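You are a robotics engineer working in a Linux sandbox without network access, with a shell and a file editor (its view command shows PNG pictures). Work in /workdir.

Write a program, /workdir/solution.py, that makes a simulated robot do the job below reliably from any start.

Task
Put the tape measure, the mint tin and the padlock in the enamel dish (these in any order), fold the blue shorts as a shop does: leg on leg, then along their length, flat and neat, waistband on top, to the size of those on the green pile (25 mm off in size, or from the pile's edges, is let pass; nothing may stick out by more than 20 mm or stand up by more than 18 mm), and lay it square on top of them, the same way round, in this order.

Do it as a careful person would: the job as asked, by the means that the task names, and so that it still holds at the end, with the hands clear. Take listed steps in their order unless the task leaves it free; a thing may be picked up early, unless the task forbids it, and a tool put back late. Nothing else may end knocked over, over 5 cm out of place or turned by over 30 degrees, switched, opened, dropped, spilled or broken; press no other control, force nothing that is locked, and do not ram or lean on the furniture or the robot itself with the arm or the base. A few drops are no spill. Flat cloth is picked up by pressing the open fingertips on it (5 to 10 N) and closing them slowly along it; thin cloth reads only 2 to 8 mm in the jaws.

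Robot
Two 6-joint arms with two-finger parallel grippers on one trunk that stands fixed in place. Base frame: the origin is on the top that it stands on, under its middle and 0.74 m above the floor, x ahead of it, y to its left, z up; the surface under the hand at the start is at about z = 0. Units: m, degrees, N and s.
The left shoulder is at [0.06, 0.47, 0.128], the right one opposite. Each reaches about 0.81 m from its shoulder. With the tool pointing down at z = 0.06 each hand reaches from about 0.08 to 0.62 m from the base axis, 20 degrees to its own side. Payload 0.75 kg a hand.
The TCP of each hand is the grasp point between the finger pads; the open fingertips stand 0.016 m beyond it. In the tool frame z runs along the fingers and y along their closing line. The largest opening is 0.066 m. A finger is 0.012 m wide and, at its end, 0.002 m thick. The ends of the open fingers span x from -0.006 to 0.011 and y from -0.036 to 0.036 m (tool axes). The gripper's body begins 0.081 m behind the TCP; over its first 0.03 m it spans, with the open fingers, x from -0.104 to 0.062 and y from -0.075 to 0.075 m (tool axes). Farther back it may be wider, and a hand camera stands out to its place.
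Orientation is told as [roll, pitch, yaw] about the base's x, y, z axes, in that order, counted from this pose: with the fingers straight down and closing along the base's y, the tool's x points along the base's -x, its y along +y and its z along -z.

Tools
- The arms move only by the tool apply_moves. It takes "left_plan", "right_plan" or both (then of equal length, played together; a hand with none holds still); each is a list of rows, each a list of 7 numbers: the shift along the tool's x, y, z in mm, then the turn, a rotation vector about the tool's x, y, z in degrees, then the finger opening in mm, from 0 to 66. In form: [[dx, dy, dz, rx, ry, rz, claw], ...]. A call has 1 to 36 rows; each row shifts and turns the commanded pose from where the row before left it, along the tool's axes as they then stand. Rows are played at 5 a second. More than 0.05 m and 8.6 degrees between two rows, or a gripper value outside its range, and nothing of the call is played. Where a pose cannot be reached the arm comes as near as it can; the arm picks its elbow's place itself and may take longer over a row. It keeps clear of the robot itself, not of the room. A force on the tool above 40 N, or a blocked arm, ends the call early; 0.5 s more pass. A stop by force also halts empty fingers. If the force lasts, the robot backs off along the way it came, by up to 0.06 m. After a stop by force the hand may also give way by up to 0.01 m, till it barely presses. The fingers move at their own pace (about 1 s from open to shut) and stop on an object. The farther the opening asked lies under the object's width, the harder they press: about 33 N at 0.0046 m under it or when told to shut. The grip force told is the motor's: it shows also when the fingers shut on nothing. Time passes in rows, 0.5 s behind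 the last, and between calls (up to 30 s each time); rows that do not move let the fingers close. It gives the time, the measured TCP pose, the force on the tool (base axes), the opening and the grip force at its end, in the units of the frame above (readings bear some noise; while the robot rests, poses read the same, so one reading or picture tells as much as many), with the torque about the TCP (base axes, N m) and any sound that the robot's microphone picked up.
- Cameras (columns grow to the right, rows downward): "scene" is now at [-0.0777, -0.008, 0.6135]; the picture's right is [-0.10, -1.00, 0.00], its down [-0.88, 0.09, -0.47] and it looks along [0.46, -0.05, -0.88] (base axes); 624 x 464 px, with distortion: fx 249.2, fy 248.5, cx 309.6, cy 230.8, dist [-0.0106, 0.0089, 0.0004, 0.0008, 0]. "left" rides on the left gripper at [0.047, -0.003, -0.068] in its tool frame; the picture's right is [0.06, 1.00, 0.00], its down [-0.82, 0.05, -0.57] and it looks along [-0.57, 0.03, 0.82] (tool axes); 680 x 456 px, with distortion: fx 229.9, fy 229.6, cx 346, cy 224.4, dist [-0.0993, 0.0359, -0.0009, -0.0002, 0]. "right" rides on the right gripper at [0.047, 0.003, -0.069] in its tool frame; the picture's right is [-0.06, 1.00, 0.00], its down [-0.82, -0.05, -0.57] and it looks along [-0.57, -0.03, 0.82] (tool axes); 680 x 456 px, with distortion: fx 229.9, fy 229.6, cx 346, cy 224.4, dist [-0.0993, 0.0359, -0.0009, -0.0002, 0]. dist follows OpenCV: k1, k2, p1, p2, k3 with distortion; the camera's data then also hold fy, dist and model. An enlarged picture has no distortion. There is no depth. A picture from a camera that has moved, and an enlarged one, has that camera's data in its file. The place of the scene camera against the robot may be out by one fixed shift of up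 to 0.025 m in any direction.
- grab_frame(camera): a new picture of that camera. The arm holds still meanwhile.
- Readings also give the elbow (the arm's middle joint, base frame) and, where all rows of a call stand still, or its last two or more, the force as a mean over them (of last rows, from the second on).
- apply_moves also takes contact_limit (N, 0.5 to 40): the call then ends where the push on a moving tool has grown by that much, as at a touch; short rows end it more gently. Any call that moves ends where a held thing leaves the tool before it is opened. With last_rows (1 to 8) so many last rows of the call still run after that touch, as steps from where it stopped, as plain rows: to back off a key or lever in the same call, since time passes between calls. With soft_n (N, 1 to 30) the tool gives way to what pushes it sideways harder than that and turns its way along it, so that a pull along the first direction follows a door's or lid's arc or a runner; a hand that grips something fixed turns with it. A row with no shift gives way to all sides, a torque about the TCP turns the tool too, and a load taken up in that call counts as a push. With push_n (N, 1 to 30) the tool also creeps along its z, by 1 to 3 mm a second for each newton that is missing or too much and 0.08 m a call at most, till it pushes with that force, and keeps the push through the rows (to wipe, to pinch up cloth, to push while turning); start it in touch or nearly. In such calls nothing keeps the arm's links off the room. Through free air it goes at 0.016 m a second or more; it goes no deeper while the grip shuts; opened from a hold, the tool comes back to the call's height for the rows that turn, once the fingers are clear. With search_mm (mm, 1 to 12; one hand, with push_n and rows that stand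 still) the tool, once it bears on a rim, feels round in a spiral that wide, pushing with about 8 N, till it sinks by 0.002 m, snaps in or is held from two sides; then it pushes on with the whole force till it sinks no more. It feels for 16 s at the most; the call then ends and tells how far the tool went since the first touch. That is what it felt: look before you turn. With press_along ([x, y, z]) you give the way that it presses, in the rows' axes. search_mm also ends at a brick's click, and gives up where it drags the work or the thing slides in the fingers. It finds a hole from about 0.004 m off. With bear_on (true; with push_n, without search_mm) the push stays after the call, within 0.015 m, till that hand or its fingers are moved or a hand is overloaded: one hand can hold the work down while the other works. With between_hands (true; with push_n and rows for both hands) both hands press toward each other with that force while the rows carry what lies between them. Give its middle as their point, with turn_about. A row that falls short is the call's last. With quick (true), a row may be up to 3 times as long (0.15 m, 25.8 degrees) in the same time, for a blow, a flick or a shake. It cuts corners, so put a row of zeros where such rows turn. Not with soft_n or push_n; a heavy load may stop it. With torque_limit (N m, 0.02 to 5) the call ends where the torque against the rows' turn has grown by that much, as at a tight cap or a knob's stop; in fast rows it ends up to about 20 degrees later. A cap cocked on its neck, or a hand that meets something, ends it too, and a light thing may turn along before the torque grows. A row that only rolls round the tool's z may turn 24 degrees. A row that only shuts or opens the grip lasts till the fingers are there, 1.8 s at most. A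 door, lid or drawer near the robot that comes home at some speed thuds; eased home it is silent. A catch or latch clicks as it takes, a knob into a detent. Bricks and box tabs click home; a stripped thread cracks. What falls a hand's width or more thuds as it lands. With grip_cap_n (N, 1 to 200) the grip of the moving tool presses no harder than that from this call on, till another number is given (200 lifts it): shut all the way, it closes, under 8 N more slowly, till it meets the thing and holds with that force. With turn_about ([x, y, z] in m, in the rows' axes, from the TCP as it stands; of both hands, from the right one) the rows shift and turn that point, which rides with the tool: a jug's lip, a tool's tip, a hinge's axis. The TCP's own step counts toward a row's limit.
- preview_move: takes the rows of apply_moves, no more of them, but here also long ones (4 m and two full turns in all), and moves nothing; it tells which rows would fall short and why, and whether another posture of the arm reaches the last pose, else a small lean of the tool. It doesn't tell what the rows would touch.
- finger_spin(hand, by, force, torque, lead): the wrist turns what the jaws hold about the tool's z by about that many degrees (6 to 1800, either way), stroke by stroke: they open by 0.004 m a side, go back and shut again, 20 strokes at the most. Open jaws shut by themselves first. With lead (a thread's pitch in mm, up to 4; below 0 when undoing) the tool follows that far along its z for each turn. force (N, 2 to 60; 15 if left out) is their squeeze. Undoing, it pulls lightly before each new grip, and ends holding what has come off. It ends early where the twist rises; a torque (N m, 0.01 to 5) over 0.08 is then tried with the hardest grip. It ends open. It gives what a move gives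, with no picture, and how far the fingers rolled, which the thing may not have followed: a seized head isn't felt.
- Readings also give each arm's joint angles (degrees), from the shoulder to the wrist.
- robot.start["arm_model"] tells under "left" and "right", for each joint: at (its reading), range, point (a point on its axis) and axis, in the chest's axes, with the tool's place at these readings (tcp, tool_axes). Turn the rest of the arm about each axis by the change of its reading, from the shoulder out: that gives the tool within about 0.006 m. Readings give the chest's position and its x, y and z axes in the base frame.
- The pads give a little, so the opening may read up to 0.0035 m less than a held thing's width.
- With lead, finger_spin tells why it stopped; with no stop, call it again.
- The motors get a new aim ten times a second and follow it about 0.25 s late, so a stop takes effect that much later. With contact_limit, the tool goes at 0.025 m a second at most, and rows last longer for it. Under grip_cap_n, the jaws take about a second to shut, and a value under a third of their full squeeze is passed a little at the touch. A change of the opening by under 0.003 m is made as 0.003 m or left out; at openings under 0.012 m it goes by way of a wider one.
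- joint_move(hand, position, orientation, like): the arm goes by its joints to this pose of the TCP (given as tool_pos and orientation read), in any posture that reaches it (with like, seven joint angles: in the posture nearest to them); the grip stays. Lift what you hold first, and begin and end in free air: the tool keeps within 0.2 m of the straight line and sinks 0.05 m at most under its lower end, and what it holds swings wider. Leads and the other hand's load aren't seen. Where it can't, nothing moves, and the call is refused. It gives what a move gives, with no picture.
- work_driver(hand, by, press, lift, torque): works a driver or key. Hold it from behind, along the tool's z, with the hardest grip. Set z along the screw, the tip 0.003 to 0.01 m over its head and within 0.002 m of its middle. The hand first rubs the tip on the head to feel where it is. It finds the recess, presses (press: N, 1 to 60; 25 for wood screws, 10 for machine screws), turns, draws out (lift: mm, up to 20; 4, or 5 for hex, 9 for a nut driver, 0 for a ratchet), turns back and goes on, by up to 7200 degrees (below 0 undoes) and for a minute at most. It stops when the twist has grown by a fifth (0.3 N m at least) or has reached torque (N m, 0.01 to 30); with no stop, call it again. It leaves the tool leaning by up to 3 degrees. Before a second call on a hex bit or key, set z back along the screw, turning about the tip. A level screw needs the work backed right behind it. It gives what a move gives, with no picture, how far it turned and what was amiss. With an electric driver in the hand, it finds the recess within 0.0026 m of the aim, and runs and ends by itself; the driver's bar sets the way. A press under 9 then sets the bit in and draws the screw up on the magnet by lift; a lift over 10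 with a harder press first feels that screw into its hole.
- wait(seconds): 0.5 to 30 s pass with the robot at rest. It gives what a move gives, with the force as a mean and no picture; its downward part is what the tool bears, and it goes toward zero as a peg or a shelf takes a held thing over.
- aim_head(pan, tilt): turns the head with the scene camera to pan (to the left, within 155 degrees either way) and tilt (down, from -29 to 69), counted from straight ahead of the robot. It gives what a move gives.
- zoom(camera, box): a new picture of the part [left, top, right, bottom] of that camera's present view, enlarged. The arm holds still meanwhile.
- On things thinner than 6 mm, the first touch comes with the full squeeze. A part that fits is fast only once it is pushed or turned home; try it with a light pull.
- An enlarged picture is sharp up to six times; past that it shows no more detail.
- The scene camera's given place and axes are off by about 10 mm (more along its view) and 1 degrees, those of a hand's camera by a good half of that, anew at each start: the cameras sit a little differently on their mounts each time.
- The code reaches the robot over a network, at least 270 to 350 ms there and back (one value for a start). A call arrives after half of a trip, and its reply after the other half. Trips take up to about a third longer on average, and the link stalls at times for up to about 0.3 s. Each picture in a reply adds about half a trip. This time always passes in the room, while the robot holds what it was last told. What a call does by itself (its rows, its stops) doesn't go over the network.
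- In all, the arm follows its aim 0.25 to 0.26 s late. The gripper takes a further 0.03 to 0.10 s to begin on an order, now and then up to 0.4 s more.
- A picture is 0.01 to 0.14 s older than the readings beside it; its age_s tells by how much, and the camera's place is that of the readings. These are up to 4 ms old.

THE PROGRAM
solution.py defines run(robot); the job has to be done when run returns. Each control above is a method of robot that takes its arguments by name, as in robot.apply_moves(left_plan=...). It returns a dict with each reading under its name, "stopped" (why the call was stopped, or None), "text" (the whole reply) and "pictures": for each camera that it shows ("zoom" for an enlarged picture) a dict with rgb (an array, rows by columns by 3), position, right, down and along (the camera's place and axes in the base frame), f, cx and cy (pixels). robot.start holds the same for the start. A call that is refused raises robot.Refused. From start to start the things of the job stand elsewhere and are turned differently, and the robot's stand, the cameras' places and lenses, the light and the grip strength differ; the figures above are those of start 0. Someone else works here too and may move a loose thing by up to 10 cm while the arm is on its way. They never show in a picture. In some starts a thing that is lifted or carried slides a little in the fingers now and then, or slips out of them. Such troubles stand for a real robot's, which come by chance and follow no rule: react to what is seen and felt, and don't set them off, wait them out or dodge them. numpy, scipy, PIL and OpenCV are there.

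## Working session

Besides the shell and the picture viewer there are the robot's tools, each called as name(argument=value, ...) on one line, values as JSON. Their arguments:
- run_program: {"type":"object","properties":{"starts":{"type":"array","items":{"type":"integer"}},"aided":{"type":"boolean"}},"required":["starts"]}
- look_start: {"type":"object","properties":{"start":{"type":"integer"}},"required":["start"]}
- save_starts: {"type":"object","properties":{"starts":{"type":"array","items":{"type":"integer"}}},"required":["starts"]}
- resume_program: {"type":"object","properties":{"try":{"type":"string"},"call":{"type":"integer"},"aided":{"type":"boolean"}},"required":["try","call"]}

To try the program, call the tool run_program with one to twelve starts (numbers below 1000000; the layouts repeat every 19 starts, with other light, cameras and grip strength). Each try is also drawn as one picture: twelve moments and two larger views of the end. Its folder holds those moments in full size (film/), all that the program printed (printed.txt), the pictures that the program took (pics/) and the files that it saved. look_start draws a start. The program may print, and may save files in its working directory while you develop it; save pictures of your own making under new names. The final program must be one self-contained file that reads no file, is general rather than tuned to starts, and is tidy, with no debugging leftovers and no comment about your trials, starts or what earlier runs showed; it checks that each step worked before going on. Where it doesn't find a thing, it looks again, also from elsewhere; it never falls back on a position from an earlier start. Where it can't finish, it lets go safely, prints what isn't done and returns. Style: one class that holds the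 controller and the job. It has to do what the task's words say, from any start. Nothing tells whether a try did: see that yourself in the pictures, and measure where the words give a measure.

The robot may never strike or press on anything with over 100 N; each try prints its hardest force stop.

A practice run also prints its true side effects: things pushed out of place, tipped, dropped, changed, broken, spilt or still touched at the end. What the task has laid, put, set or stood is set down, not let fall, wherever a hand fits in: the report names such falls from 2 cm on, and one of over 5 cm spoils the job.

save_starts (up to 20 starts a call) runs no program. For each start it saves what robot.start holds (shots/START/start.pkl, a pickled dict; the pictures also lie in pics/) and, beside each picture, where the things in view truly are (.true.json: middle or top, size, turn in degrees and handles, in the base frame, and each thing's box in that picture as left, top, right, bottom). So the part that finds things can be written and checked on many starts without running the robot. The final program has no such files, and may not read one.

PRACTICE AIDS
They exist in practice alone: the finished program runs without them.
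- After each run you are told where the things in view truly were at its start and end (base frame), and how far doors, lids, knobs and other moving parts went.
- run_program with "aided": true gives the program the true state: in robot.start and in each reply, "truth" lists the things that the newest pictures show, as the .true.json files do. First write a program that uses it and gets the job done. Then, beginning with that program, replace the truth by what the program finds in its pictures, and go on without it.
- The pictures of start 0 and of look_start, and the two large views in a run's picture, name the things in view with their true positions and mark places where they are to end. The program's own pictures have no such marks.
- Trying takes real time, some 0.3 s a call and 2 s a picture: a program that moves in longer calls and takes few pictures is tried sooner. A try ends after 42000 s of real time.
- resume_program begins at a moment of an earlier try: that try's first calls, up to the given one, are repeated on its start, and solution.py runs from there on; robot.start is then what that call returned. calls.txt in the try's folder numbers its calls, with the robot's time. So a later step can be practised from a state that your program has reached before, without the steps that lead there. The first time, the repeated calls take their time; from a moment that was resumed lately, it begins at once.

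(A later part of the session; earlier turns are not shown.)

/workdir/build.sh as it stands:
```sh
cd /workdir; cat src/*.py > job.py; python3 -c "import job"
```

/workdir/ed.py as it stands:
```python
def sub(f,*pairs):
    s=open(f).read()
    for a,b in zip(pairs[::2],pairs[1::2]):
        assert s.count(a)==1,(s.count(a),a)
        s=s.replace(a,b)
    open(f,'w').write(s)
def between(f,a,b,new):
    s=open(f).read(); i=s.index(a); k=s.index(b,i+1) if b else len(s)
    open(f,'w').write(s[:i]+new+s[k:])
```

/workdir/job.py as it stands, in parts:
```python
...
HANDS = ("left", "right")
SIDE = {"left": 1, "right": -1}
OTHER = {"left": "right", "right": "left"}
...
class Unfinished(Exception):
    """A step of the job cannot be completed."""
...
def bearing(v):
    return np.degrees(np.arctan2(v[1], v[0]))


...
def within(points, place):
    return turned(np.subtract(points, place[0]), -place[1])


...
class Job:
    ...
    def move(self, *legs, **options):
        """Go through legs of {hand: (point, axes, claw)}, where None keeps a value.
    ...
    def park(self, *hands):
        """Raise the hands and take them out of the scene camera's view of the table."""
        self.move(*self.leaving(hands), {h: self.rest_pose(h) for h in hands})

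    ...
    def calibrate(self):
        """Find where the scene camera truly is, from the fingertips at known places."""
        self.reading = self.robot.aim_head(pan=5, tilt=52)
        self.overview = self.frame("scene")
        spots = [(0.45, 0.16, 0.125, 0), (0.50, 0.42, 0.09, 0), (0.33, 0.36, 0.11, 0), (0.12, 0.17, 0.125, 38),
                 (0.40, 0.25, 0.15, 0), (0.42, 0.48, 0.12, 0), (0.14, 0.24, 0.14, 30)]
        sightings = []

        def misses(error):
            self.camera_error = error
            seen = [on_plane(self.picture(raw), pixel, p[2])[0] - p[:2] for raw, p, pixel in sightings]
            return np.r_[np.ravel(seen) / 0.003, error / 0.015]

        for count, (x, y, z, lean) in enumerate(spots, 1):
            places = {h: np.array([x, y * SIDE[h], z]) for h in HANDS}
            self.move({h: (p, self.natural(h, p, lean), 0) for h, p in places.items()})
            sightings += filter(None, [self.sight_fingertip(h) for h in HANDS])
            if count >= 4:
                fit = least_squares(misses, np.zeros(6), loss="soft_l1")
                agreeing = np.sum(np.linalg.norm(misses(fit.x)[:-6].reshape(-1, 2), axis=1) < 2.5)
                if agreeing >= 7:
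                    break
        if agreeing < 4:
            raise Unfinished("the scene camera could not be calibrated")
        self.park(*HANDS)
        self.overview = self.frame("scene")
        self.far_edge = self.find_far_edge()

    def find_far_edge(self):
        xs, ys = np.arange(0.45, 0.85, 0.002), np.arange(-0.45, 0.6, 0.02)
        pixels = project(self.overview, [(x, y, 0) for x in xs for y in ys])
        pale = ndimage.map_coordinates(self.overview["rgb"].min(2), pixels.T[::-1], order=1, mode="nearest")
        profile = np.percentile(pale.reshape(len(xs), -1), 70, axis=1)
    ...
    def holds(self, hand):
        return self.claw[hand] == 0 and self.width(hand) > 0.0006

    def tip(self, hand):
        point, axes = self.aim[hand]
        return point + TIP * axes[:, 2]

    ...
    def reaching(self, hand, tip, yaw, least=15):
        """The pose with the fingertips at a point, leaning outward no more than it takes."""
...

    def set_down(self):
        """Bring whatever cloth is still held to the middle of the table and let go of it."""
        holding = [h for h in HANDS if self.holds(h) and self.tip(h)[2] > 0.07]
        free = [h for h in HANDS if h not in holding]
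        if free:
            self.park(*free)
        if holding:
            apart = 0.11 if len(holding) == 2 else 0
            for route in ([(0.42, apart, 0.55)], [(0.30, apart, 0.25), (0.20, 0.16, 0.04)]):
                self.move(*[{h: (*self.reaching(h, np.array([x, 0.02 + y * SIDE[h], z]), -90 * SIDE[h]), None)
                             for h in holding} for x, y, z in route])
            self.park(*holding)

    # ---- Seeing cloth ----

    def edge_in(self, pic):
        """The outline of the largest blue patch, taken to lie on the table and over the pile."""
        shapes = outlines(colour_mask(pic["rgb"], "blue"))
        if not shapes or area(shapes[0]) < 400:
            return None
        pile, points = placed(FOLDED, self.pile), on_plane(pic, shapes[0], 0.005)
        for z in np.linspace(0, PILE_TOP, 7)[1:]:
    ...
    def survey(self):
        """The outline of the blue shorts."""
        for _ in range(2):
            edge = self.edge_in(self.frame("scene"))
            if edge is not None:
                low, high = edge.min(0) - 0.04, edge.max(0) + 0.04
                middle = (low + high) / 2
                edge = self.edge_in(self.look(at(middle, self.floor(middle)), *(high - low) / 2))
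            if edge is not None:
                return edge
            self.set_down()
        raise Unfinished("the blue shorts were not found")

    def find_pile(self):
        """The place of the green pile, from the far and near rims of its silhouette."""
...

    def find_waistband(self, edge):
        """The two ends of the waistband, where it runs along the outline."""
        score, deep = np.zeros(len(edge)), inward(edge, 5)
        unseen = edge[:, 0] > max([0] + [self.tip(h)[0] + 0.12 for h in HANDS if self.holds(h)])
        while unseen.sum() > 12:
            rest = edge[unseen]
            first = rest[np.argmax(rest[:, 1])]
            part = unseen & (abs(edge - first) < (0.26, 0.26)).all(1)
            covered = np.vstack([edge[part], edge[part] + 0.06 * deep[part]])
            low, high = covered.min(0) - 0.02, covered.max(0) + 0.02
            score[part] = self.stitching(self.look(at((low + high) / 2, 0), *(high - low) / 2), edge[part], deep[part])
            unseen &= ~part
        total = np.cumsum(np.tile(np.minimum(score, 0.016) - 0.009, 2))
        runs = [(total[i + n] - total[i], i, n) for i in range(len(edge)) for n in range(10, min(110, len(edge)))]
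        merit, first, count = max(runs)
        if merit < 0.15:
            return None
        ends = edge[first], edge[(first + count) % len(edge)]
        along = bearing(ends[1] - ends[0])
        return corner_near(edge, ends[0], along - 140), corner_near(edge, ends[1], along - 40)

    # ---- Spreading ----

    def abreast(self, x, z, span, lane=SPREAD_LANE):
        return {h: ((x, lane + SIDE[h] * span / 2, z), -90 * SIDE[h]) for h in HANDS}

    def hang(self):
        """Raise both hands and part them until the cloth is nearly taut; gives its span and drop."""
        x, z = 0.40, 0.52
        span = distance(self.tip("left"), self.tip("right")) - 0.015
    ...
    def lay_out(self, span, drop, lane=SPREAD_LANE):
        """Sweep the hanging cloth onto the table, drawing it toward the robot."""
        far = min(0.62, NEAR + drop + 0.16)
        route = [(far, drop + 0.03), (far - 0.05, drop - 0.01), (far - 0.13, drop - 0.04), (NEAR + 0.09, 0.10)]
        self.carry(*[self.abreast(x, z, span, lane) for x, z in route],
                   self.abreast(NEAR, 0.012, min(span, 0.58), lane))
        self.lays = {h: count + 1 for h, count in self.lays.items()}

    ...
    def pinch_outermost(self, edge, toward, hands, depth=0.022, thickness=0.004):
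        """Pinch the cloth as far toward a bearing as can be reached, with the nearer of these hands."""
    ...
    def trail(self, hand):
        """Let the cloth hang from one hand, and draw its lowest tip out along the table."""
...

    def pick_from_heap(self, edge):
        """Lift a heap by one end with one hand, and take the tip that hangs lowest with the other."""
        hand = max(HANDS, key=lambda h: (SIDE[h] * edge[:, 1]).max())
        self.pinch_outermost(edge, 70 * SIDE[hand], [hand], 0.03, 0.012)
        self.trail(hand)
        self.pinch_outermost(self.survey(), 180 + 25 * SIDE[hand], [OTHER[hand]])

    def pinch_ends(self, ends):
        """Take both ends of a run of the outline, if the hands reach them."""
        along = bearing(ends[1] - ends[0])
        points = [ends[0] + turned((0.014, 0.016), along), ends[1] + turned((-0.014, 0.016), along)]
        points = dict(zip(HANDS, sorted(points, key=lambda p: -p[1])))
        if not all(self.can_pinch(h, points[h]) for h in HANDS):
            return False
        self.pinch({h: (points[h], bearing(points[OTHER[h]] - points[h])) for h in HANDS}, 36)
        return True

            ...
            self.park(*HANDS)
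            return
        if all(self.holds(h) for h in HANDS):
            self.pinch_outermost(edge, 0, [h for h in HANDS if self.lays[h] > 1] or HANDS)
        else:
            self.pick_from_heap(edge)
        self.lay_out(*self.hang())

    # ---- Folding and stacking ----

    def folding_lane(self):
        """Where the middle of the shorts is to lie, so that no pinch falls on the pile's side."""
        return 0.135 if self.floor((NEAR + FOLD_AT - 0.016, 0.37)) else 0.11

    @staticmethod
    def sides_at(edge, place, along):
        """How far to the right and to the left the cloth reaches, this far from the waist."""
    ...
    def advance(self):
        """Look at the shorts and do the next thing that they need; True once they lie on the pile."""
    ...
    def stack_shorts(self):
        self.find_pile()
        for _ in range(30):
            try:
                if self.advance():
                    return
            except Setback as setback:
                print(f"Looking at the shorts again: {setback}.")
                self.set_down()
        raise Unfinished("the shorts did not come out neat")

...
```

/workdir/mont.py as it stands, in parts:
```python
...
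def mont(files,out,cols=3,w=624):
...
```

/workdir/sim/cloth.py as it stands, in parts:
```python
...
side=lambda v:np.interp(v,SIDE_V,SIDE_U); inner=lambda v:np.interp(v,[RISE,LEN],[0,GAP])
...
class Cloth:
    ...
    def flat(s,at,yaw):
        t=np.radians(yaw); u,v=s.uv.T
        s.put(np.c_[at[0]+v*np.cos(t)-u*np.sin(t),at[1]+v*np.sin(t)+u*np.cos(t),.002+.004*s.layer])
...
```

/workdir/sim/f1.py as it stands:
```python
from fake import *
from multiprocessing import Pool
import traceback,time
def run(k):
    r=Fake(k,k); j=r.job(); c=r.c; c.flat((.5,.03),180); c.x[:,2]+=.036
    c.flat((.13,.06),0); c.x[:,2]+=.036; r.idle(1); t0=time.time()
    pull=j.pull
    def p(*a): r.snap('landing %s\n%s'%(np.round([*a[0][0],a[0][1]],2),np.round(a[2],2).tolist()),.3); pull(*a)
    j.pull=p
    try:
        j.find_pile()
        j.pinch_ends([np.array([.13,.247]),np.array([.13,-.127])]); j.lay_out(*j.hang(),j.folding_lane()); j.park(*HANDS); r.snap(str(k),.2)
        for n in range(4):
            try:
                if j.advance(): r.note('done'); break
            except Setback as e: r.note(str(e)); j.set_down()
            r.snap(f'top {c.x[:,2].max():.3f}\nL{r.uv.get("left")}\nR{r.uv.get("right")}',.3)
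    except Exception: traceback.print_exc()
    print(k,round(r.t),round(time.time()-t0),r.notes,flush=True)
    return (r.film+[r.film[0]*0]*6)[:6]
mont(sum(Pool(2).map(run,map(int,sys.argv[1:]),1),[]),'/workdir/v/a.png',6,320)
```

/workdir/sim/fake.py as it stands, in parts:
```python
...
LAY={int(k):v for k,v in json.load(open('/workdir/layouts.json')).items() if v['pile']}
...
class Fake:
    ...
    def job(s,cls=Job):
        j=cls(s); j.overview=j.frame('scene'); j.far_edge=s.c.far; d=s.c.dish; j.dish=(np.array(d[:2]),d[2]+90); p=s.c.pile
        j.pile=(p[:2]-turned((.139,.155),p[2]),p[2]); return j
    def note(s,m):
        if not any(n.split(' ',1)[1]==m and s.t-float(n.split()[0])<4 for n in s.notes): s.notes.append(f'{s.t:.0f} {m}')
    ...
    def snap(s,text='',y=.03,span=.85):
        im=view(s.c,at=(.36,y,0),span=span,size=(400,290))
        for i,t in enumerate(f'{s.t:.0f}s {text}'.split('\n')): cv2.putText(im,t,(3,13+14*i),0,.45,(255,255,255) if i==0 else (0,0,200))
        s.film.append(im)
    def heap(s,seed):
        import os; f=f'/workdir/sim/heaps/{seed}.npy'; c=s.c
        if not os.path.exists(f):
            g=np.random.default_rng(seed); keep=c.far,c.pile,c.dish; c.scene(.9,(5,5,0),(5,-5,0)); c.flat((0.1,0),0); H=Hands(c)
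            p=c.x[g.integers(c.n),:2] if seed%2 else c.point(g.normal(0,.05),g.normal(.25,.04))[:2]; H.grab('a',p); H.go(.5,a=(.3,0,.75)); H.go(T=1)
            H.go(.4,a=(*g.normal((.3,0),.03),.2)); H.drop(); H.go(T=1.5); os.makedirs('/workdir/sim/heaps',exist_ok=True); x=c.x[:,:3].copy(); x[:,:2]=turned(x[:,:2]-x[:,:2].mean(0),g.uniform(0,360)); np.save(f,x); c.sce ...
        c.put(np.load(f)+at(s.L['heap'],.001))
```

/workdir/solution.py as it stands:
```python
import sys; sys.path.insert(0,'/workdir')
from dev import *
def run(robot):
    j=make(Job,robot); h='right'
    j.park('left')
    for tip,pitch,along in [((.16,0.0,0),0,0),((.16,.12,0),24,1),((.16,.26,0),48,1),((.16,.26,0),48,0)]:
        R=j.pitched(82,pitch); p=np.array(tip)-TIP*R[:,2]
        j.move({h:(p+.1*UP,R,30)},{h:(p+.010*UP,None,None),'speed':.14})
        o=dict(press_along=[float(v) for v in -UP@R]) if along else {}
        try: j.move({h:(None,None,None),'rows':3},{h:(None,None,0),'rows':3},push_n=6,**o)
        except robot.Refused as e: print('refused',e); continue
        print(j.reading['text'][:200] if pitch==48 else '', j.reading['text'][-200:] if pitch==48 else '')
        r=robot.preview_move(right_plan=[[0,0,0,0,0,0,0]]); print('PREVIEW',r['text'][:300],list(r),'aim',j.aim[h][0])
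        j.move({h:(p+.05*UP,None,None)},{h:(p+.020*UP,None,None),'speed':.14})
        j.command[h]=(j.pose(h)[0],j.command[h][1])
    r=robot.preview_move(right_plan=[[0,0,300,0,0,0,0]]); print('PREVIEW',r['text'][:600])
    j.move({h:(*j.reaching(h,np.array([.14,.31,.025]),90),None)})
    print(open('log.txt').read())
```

View /workdir/v/a.png

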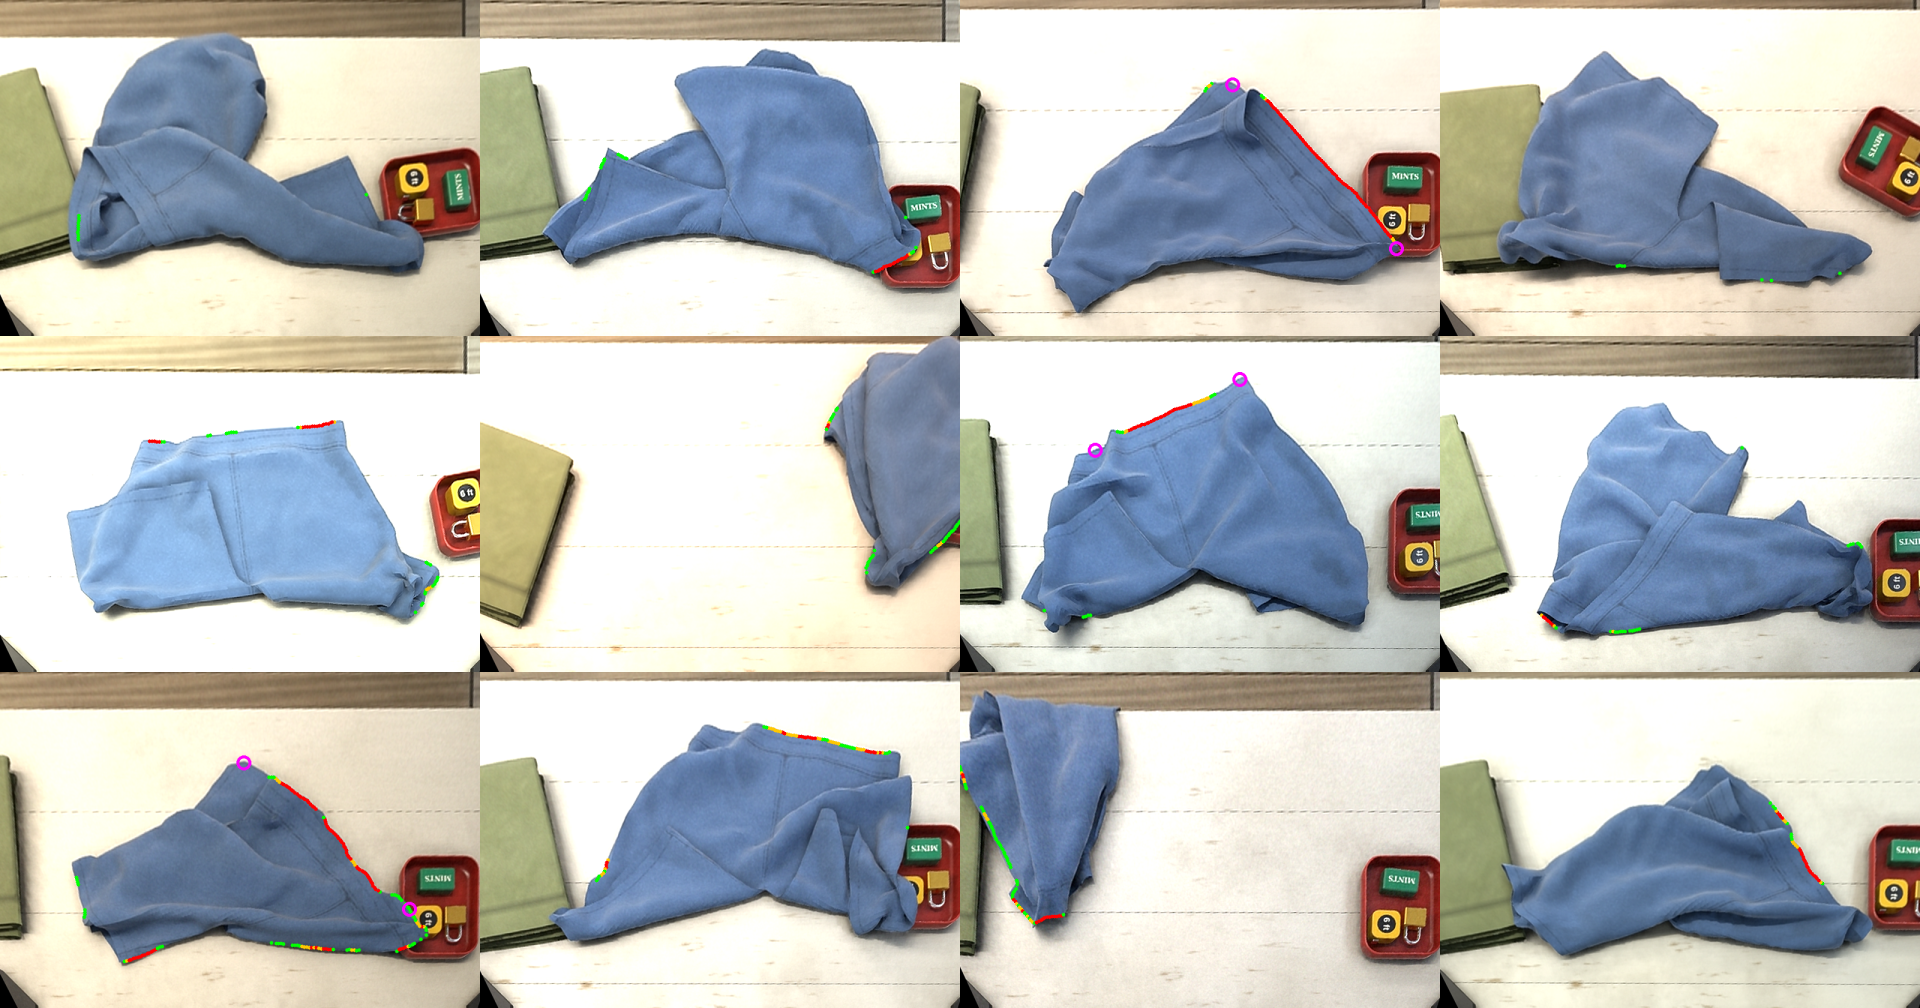

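View /workdir/v/b.png

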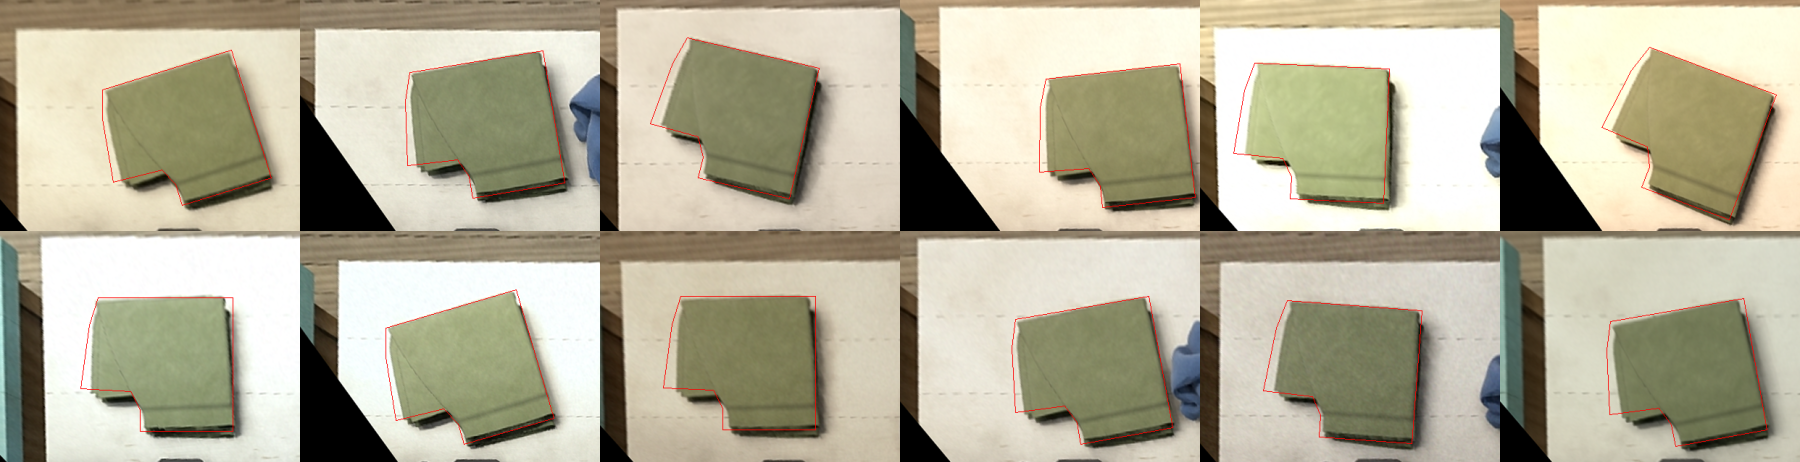

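```bash
cd /workdir; python3 - <<'E'
from ed import *
F='src/40_cloth.py'
sub(F,'''    def find_waistband(self, edge):
        """The two ends of the waistband, where it runs along the outline."""
''','''    def stitching_along(self, edge):
        """Look closely for stitches along all of an edge that is clear of the hands."""
''')
between(F,'        total = np.cumsum(np.tile(','    # ---- Spreading','''        return score

    def find_waistband(self, edge):
        """The two ends of the straight stretch of the outline along which the waistband runs."""
        size = len(edge)
        total = np.cumsum(np.tile(np.minimum(self.stitching_along(edge), 0.016) - 0.007, 2))
        merit, first, count = max((total[i + n] - total[i], i, n) for i in range(size) for n in range(10, 100))
        if merit < 0.15:
            return None
        edge = np.roll(edge, size // 2 - first - count // 2, 0)
        seed = edge[size // 2 - count // 2:][:count]
        own = within(edge, (seed.mean(0), bearing(seed[count // 2:].mean(0) - seed[:count // 2].mean(0))))
        stretches = ndimage.label(abs(own[:, 1]) < 0.04)[0]
        straight = stretches == stretches[size // 2]
        return [edge[straight][np.argmax(own[straight] @ (end, -1))] for end in (-1, 1)]

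''')
between(F,'    def set_down(','    # ---- Seeing cloth','''    def loosen_hold(self):
        """Clear the hands away, but for one from which the cloth hangs; gives that one in a list."""
        holding = [h for h in HANDS if self.holds(h) and self.tip(h)[2] > 0.15][:1]
        self.park(*[h for h in HANDS if h not in holding])
        return holding

    def let_go(self):
        """Lay whatever cloth is still held on the middle of the table and clear the hands away."""
        for hand in self.loosen_hold():
            self.move(*[{hand: (*self.reaching(hand, np.array([x, y * SIDE[hand], z]), -70 * SIDE[hand]), None)}
                        for x, y, z in [(0.42, 0, 0.55), (0.30, 0, 0.25), (0.20, 0.14, 0.04)]])
            self.park(hand)

''')
between(F,'    def pick_from_heap(','    def pinch_ends(','''    def lift_heap(self, edge):
        """Raise a heap by the end that lies farthest to one side."""
        hand = max(HANDS, key=lambda h: (SIDE[h] * edge[:, 1]).max())
        self.pinch_outermost(edge, 70 * SIDE[hand], [hand], 0.03, 0.012)
        return hand

    def take_lowest_tip(self, hand):
        """Pinch the tip that hangs lowest from one hand with the other, and lay the shorts out."""
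        self.trail(hand)
        self.pinch_outermost(self.survey(), 180 + 25 * SIDE[hand], [OTHER[hand]])
        self.lay_out(*self.hang())

''')
between(F,'            self.park(*HANDS)\n            return\n        if all(self.holds','    # ---- Folding and','''            self.park(*HANDS)
        elif all(self.holds(h) for h in HANDS):
            self.pinch_outermost(edge, 0, [h for h in HANDS if self.lays[h] > 1] or HANDS)
            self.lay_out(*self.hang())
        else:
            self.take_lowest_tip(self.lift_heap(edge))

''')
sub(F,'''                if self.advance():
                    return
            except Setback as setback:
                print(f"Looking at the shorts again: {setback}.")
                self.set_down()
''','''                if hanging_from:
                    self.take_lowest_tip(hanging_from.pop())
                if self.advance():
                    return
            except Setback as setback:
                print(f"Looking at the shorts again: {setback}.")
                hanging_from = self.loosen_hold()
''','        for _ in range(30):\n','        hanging_from = []\n        for _ in range(30):\n',
'            self.set_down()\n        raise Unfinished("the blue','            self.let_go()\n        raise Unfinished("the blue','            self.set_down()\n            print','            self.let_go()\n            print')
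E
sh build.sh; grep -n "set_down\|corner_near" job.py
cat > sim/u1.py <<'E'
from fake import *
from multiprocessing import Pool
import traceback
def run(k):
    r=Fake(list(LAY)[k%len(LAY)],k); r.heap(k); j=r.job(); sv=j.survey
    def survey(): r.snap(f'\nL{r.uv.get("left")}\nR{r.uv.get("right")}'); return sv()
    j.survey=survey
    try:
        while len(r.film)<5:
            try: j.advance()
            except Setback as e: r.note(str(e)); j.let_go()
        survey()
    except Exception: traceback.print_exc()
    print(k,round(r.t),r.notes,flush=True)
    return (r.film+[r.film[0]*0]*6)[:6]
mont(sum(Pool(2).map(run,map(int,sys.argv[1:]),1),[]),'/workdir/v/b.png',6,320)
E
cd sim; export OMP_NUM_THREADS=1 OPENBLAS_NUM_THREADS=1; python3 - <<'E'
import sys; sys.path.insert(0,'..')
from ed import *
between('f1.py','    pull=j.pull','    try:','')
sub('f1.py',"        j.pinch_ends([np.array([.13,.247]),np.array([.13,-.127])]); j.lay_out(*j.hang(),j.folding_lane()); j.park(*HANDS); r.snap(str(k),.2)\n","        r.snap(str(k),.2)\n","c.flat((.13,.06),0)","c.flat((.12,j.folding_lane()),0)","        j.find_pile()\n","")
E
(timeout 280 python3 u1.py 3 1; timeout 280 python3 f1.py 1 9) 2>&1 | tail -30
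```

```text
170:def corner_near(edge, guess, outward, radius=0.06):
1 99 ['19 the cloth is out of reach', '87 taut']
3 108 ['62 right near post', '66 right near post', '97 right near post']
9 83 55 []
1 73 61 []
```

```bash
cd /workdir; python3 -c "
import cv2,numpy as np
cv2.imwrite('v/a.png',np.vstack([cv2.imread('v/b.png'),cv2.imread('v/a.png')]))"
```

```text
(no output)
```

View /workdir/v/a.png

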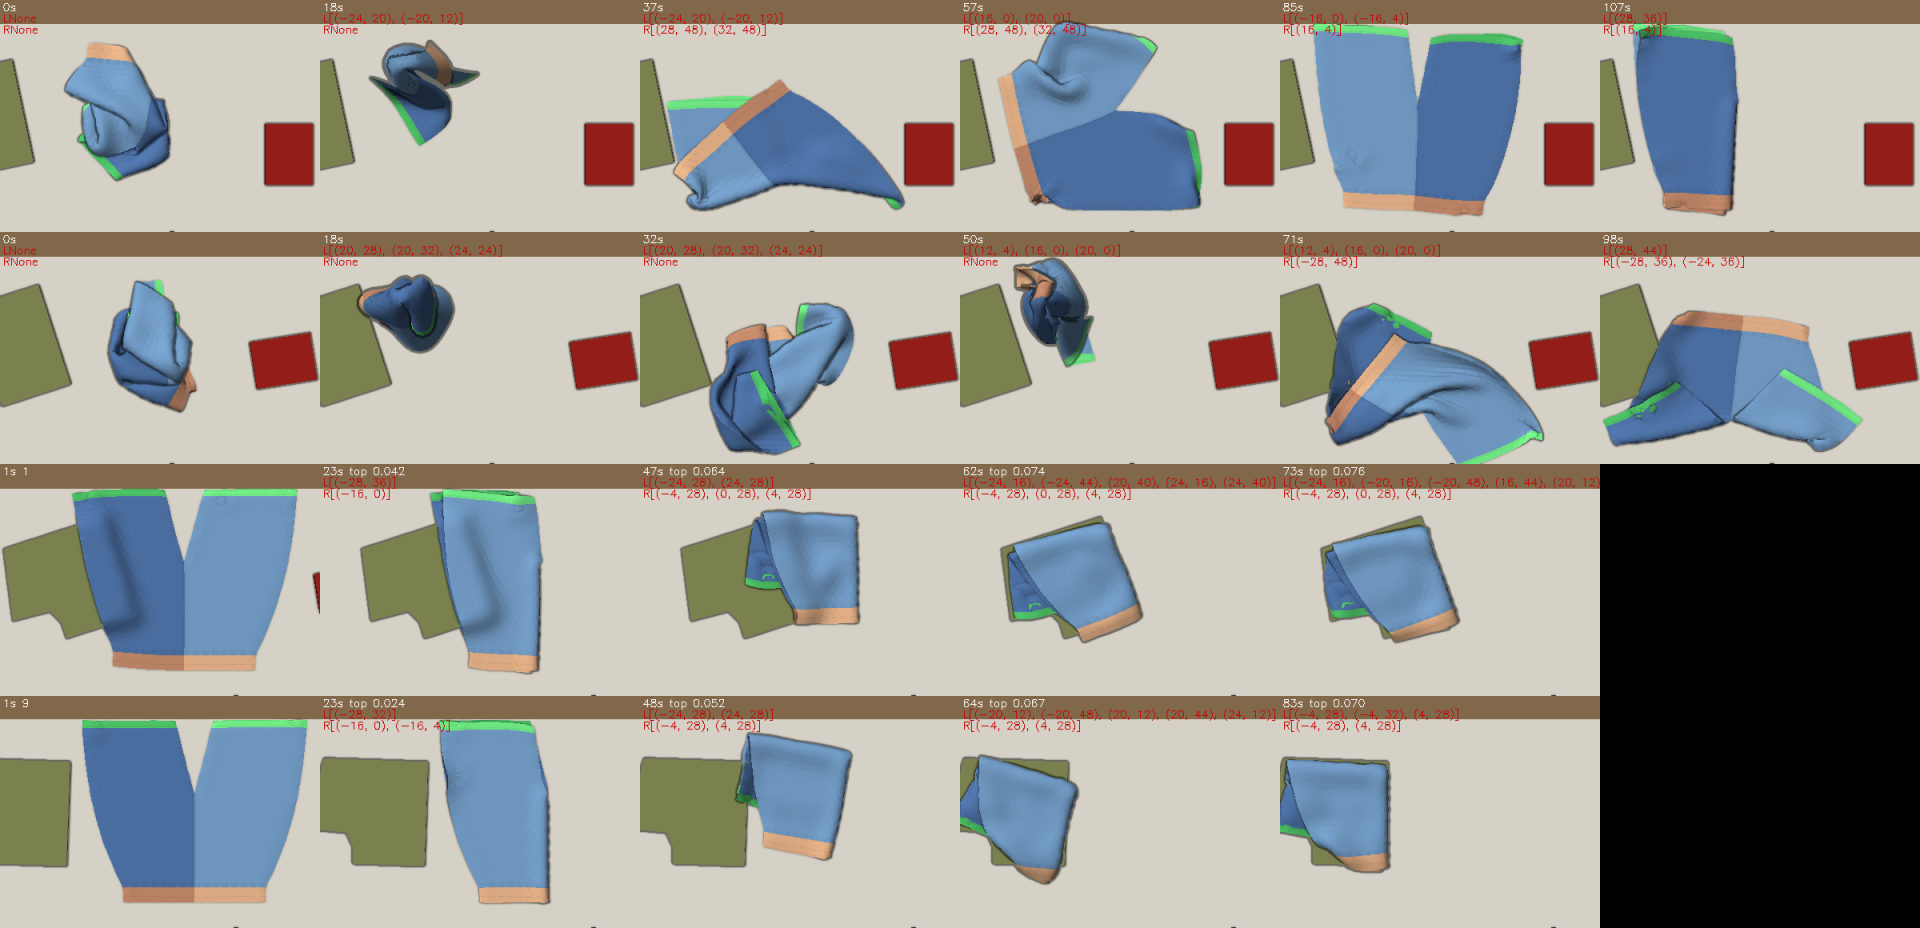

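```bash
cd /workdir && ls && cat dev.py && cat build.sh
```

```text
__pycache__
build.sh
cal1.py
dev.py
ed.py
job.py
layouts.json
lib0.py
mont.py
pics
runs
shots
sim
sol007.py
solution.py
src
start0
t_band.py
t_things.py
v
vw.py
"""dev wrapper: logs calls, truth and method results"""
import sys, time, pickle, numpy as np, functools, traceback, os
np.set_printoptions(precision=4,suppress=True,linewidth=220,legacy='1.25')
from job import *
class Spy:
    def __init__(s,robot):
        s._r=robot; s.Refused=robot.Refused; s.start=robot.start; s.t0=time.time(); s.n=0; s.truth={}; s.f=open('calls.pkl','wb'); s.job=None; s.t=0
        s._truth(s.start)
    def _truth(s,r):
        for t in r.get('truth',[]):
            if t['name']!='folded green shorts' or t['centre'][2]>.016: s.truth[t['name']]=t
    def __getattr__(s,name):
        def call(**kw):
            r=getattr(s._r,name)(**kw); s.n+=1; s._truth(r); s.t=r.get('time',s.t)
            pics=sorted(p for p in os.listdir('pics') if p.endswith('png')) if r['pictures'] else []
            pickle.dump(dict(n=s.n,name=name,kw=kw,reply={k:v for k,v in r.items() if k!='pictures'},aim=dict(s.job.aim),state={k:v for k,v in vars(s.job).items() if k not in("robot","reading","overview")},pic=pics[-1] if pics else None,cam=s.job.camera_error),s.f); s.f.flush()
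            who=[f.name for f in traceback.extract_stack() if f.filename.endswith(('job.py','solution.py')) and f.name not in('move','play','step','look','frame')][-1]
            if name=='apply_moves':
                for h in HANDS:
                    if h+'_plan' in kw:
                        p=np.array(r[h+'_tool_pos'])
                        log(f"#{s.n} {r['time']:.1f}|{time.time()-s.t0:.0f} {who} {h[0]} p={np.round(p,3)} e={np.round((p-s.job.aim[h][0])*1000)} F={r[h+'_contact_force']} w={r[h+'_grip_width']*1000:.1f}",r['stopped'] or '')
            elif pics:
                t=s.truth.get('blue shorts'); s.pic=pics[-1]
                log(f"#{s.n} {who} {pics[-1]}",(t['own_corners'],t['neck'],t['lies_open'],t['top_z']) if t and t['top_z']!=.089 else '')
            return r
        return call
LOG=None
def log(*a):
    global LOG
    LOG=LOG or open('log.txt','w'); print(*a,file=LOG,flush=True)
def trace(cls,*names):
    for n in names:
        def w(f,n=n):
            @functools.wraps(f)
            def g(self,*a,**k):
                r=f(self,*a,**k); log('  >',n,[x for x in a if isinstance(x,str)],str(r)[:300].replace('\n',' ')); return r
            return g
        setattr(cls,n,w(getattr(cls,n)))
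def make(cls,robot):
    spy=Spy(robot); j=cls(spy); spy.job=j; j.start_no=int(os.getcwd().split('start')[-1].split('_')[0]); return j
def calls(d):
    out=[]
    with open(d+'/calls.pkl','rb') as f:
        while True:
            try: out.append(pickle.load(f))
            except EOFError: return out
cd /workdir; cat src/*.py > job.py; python3 -c "import job"
```

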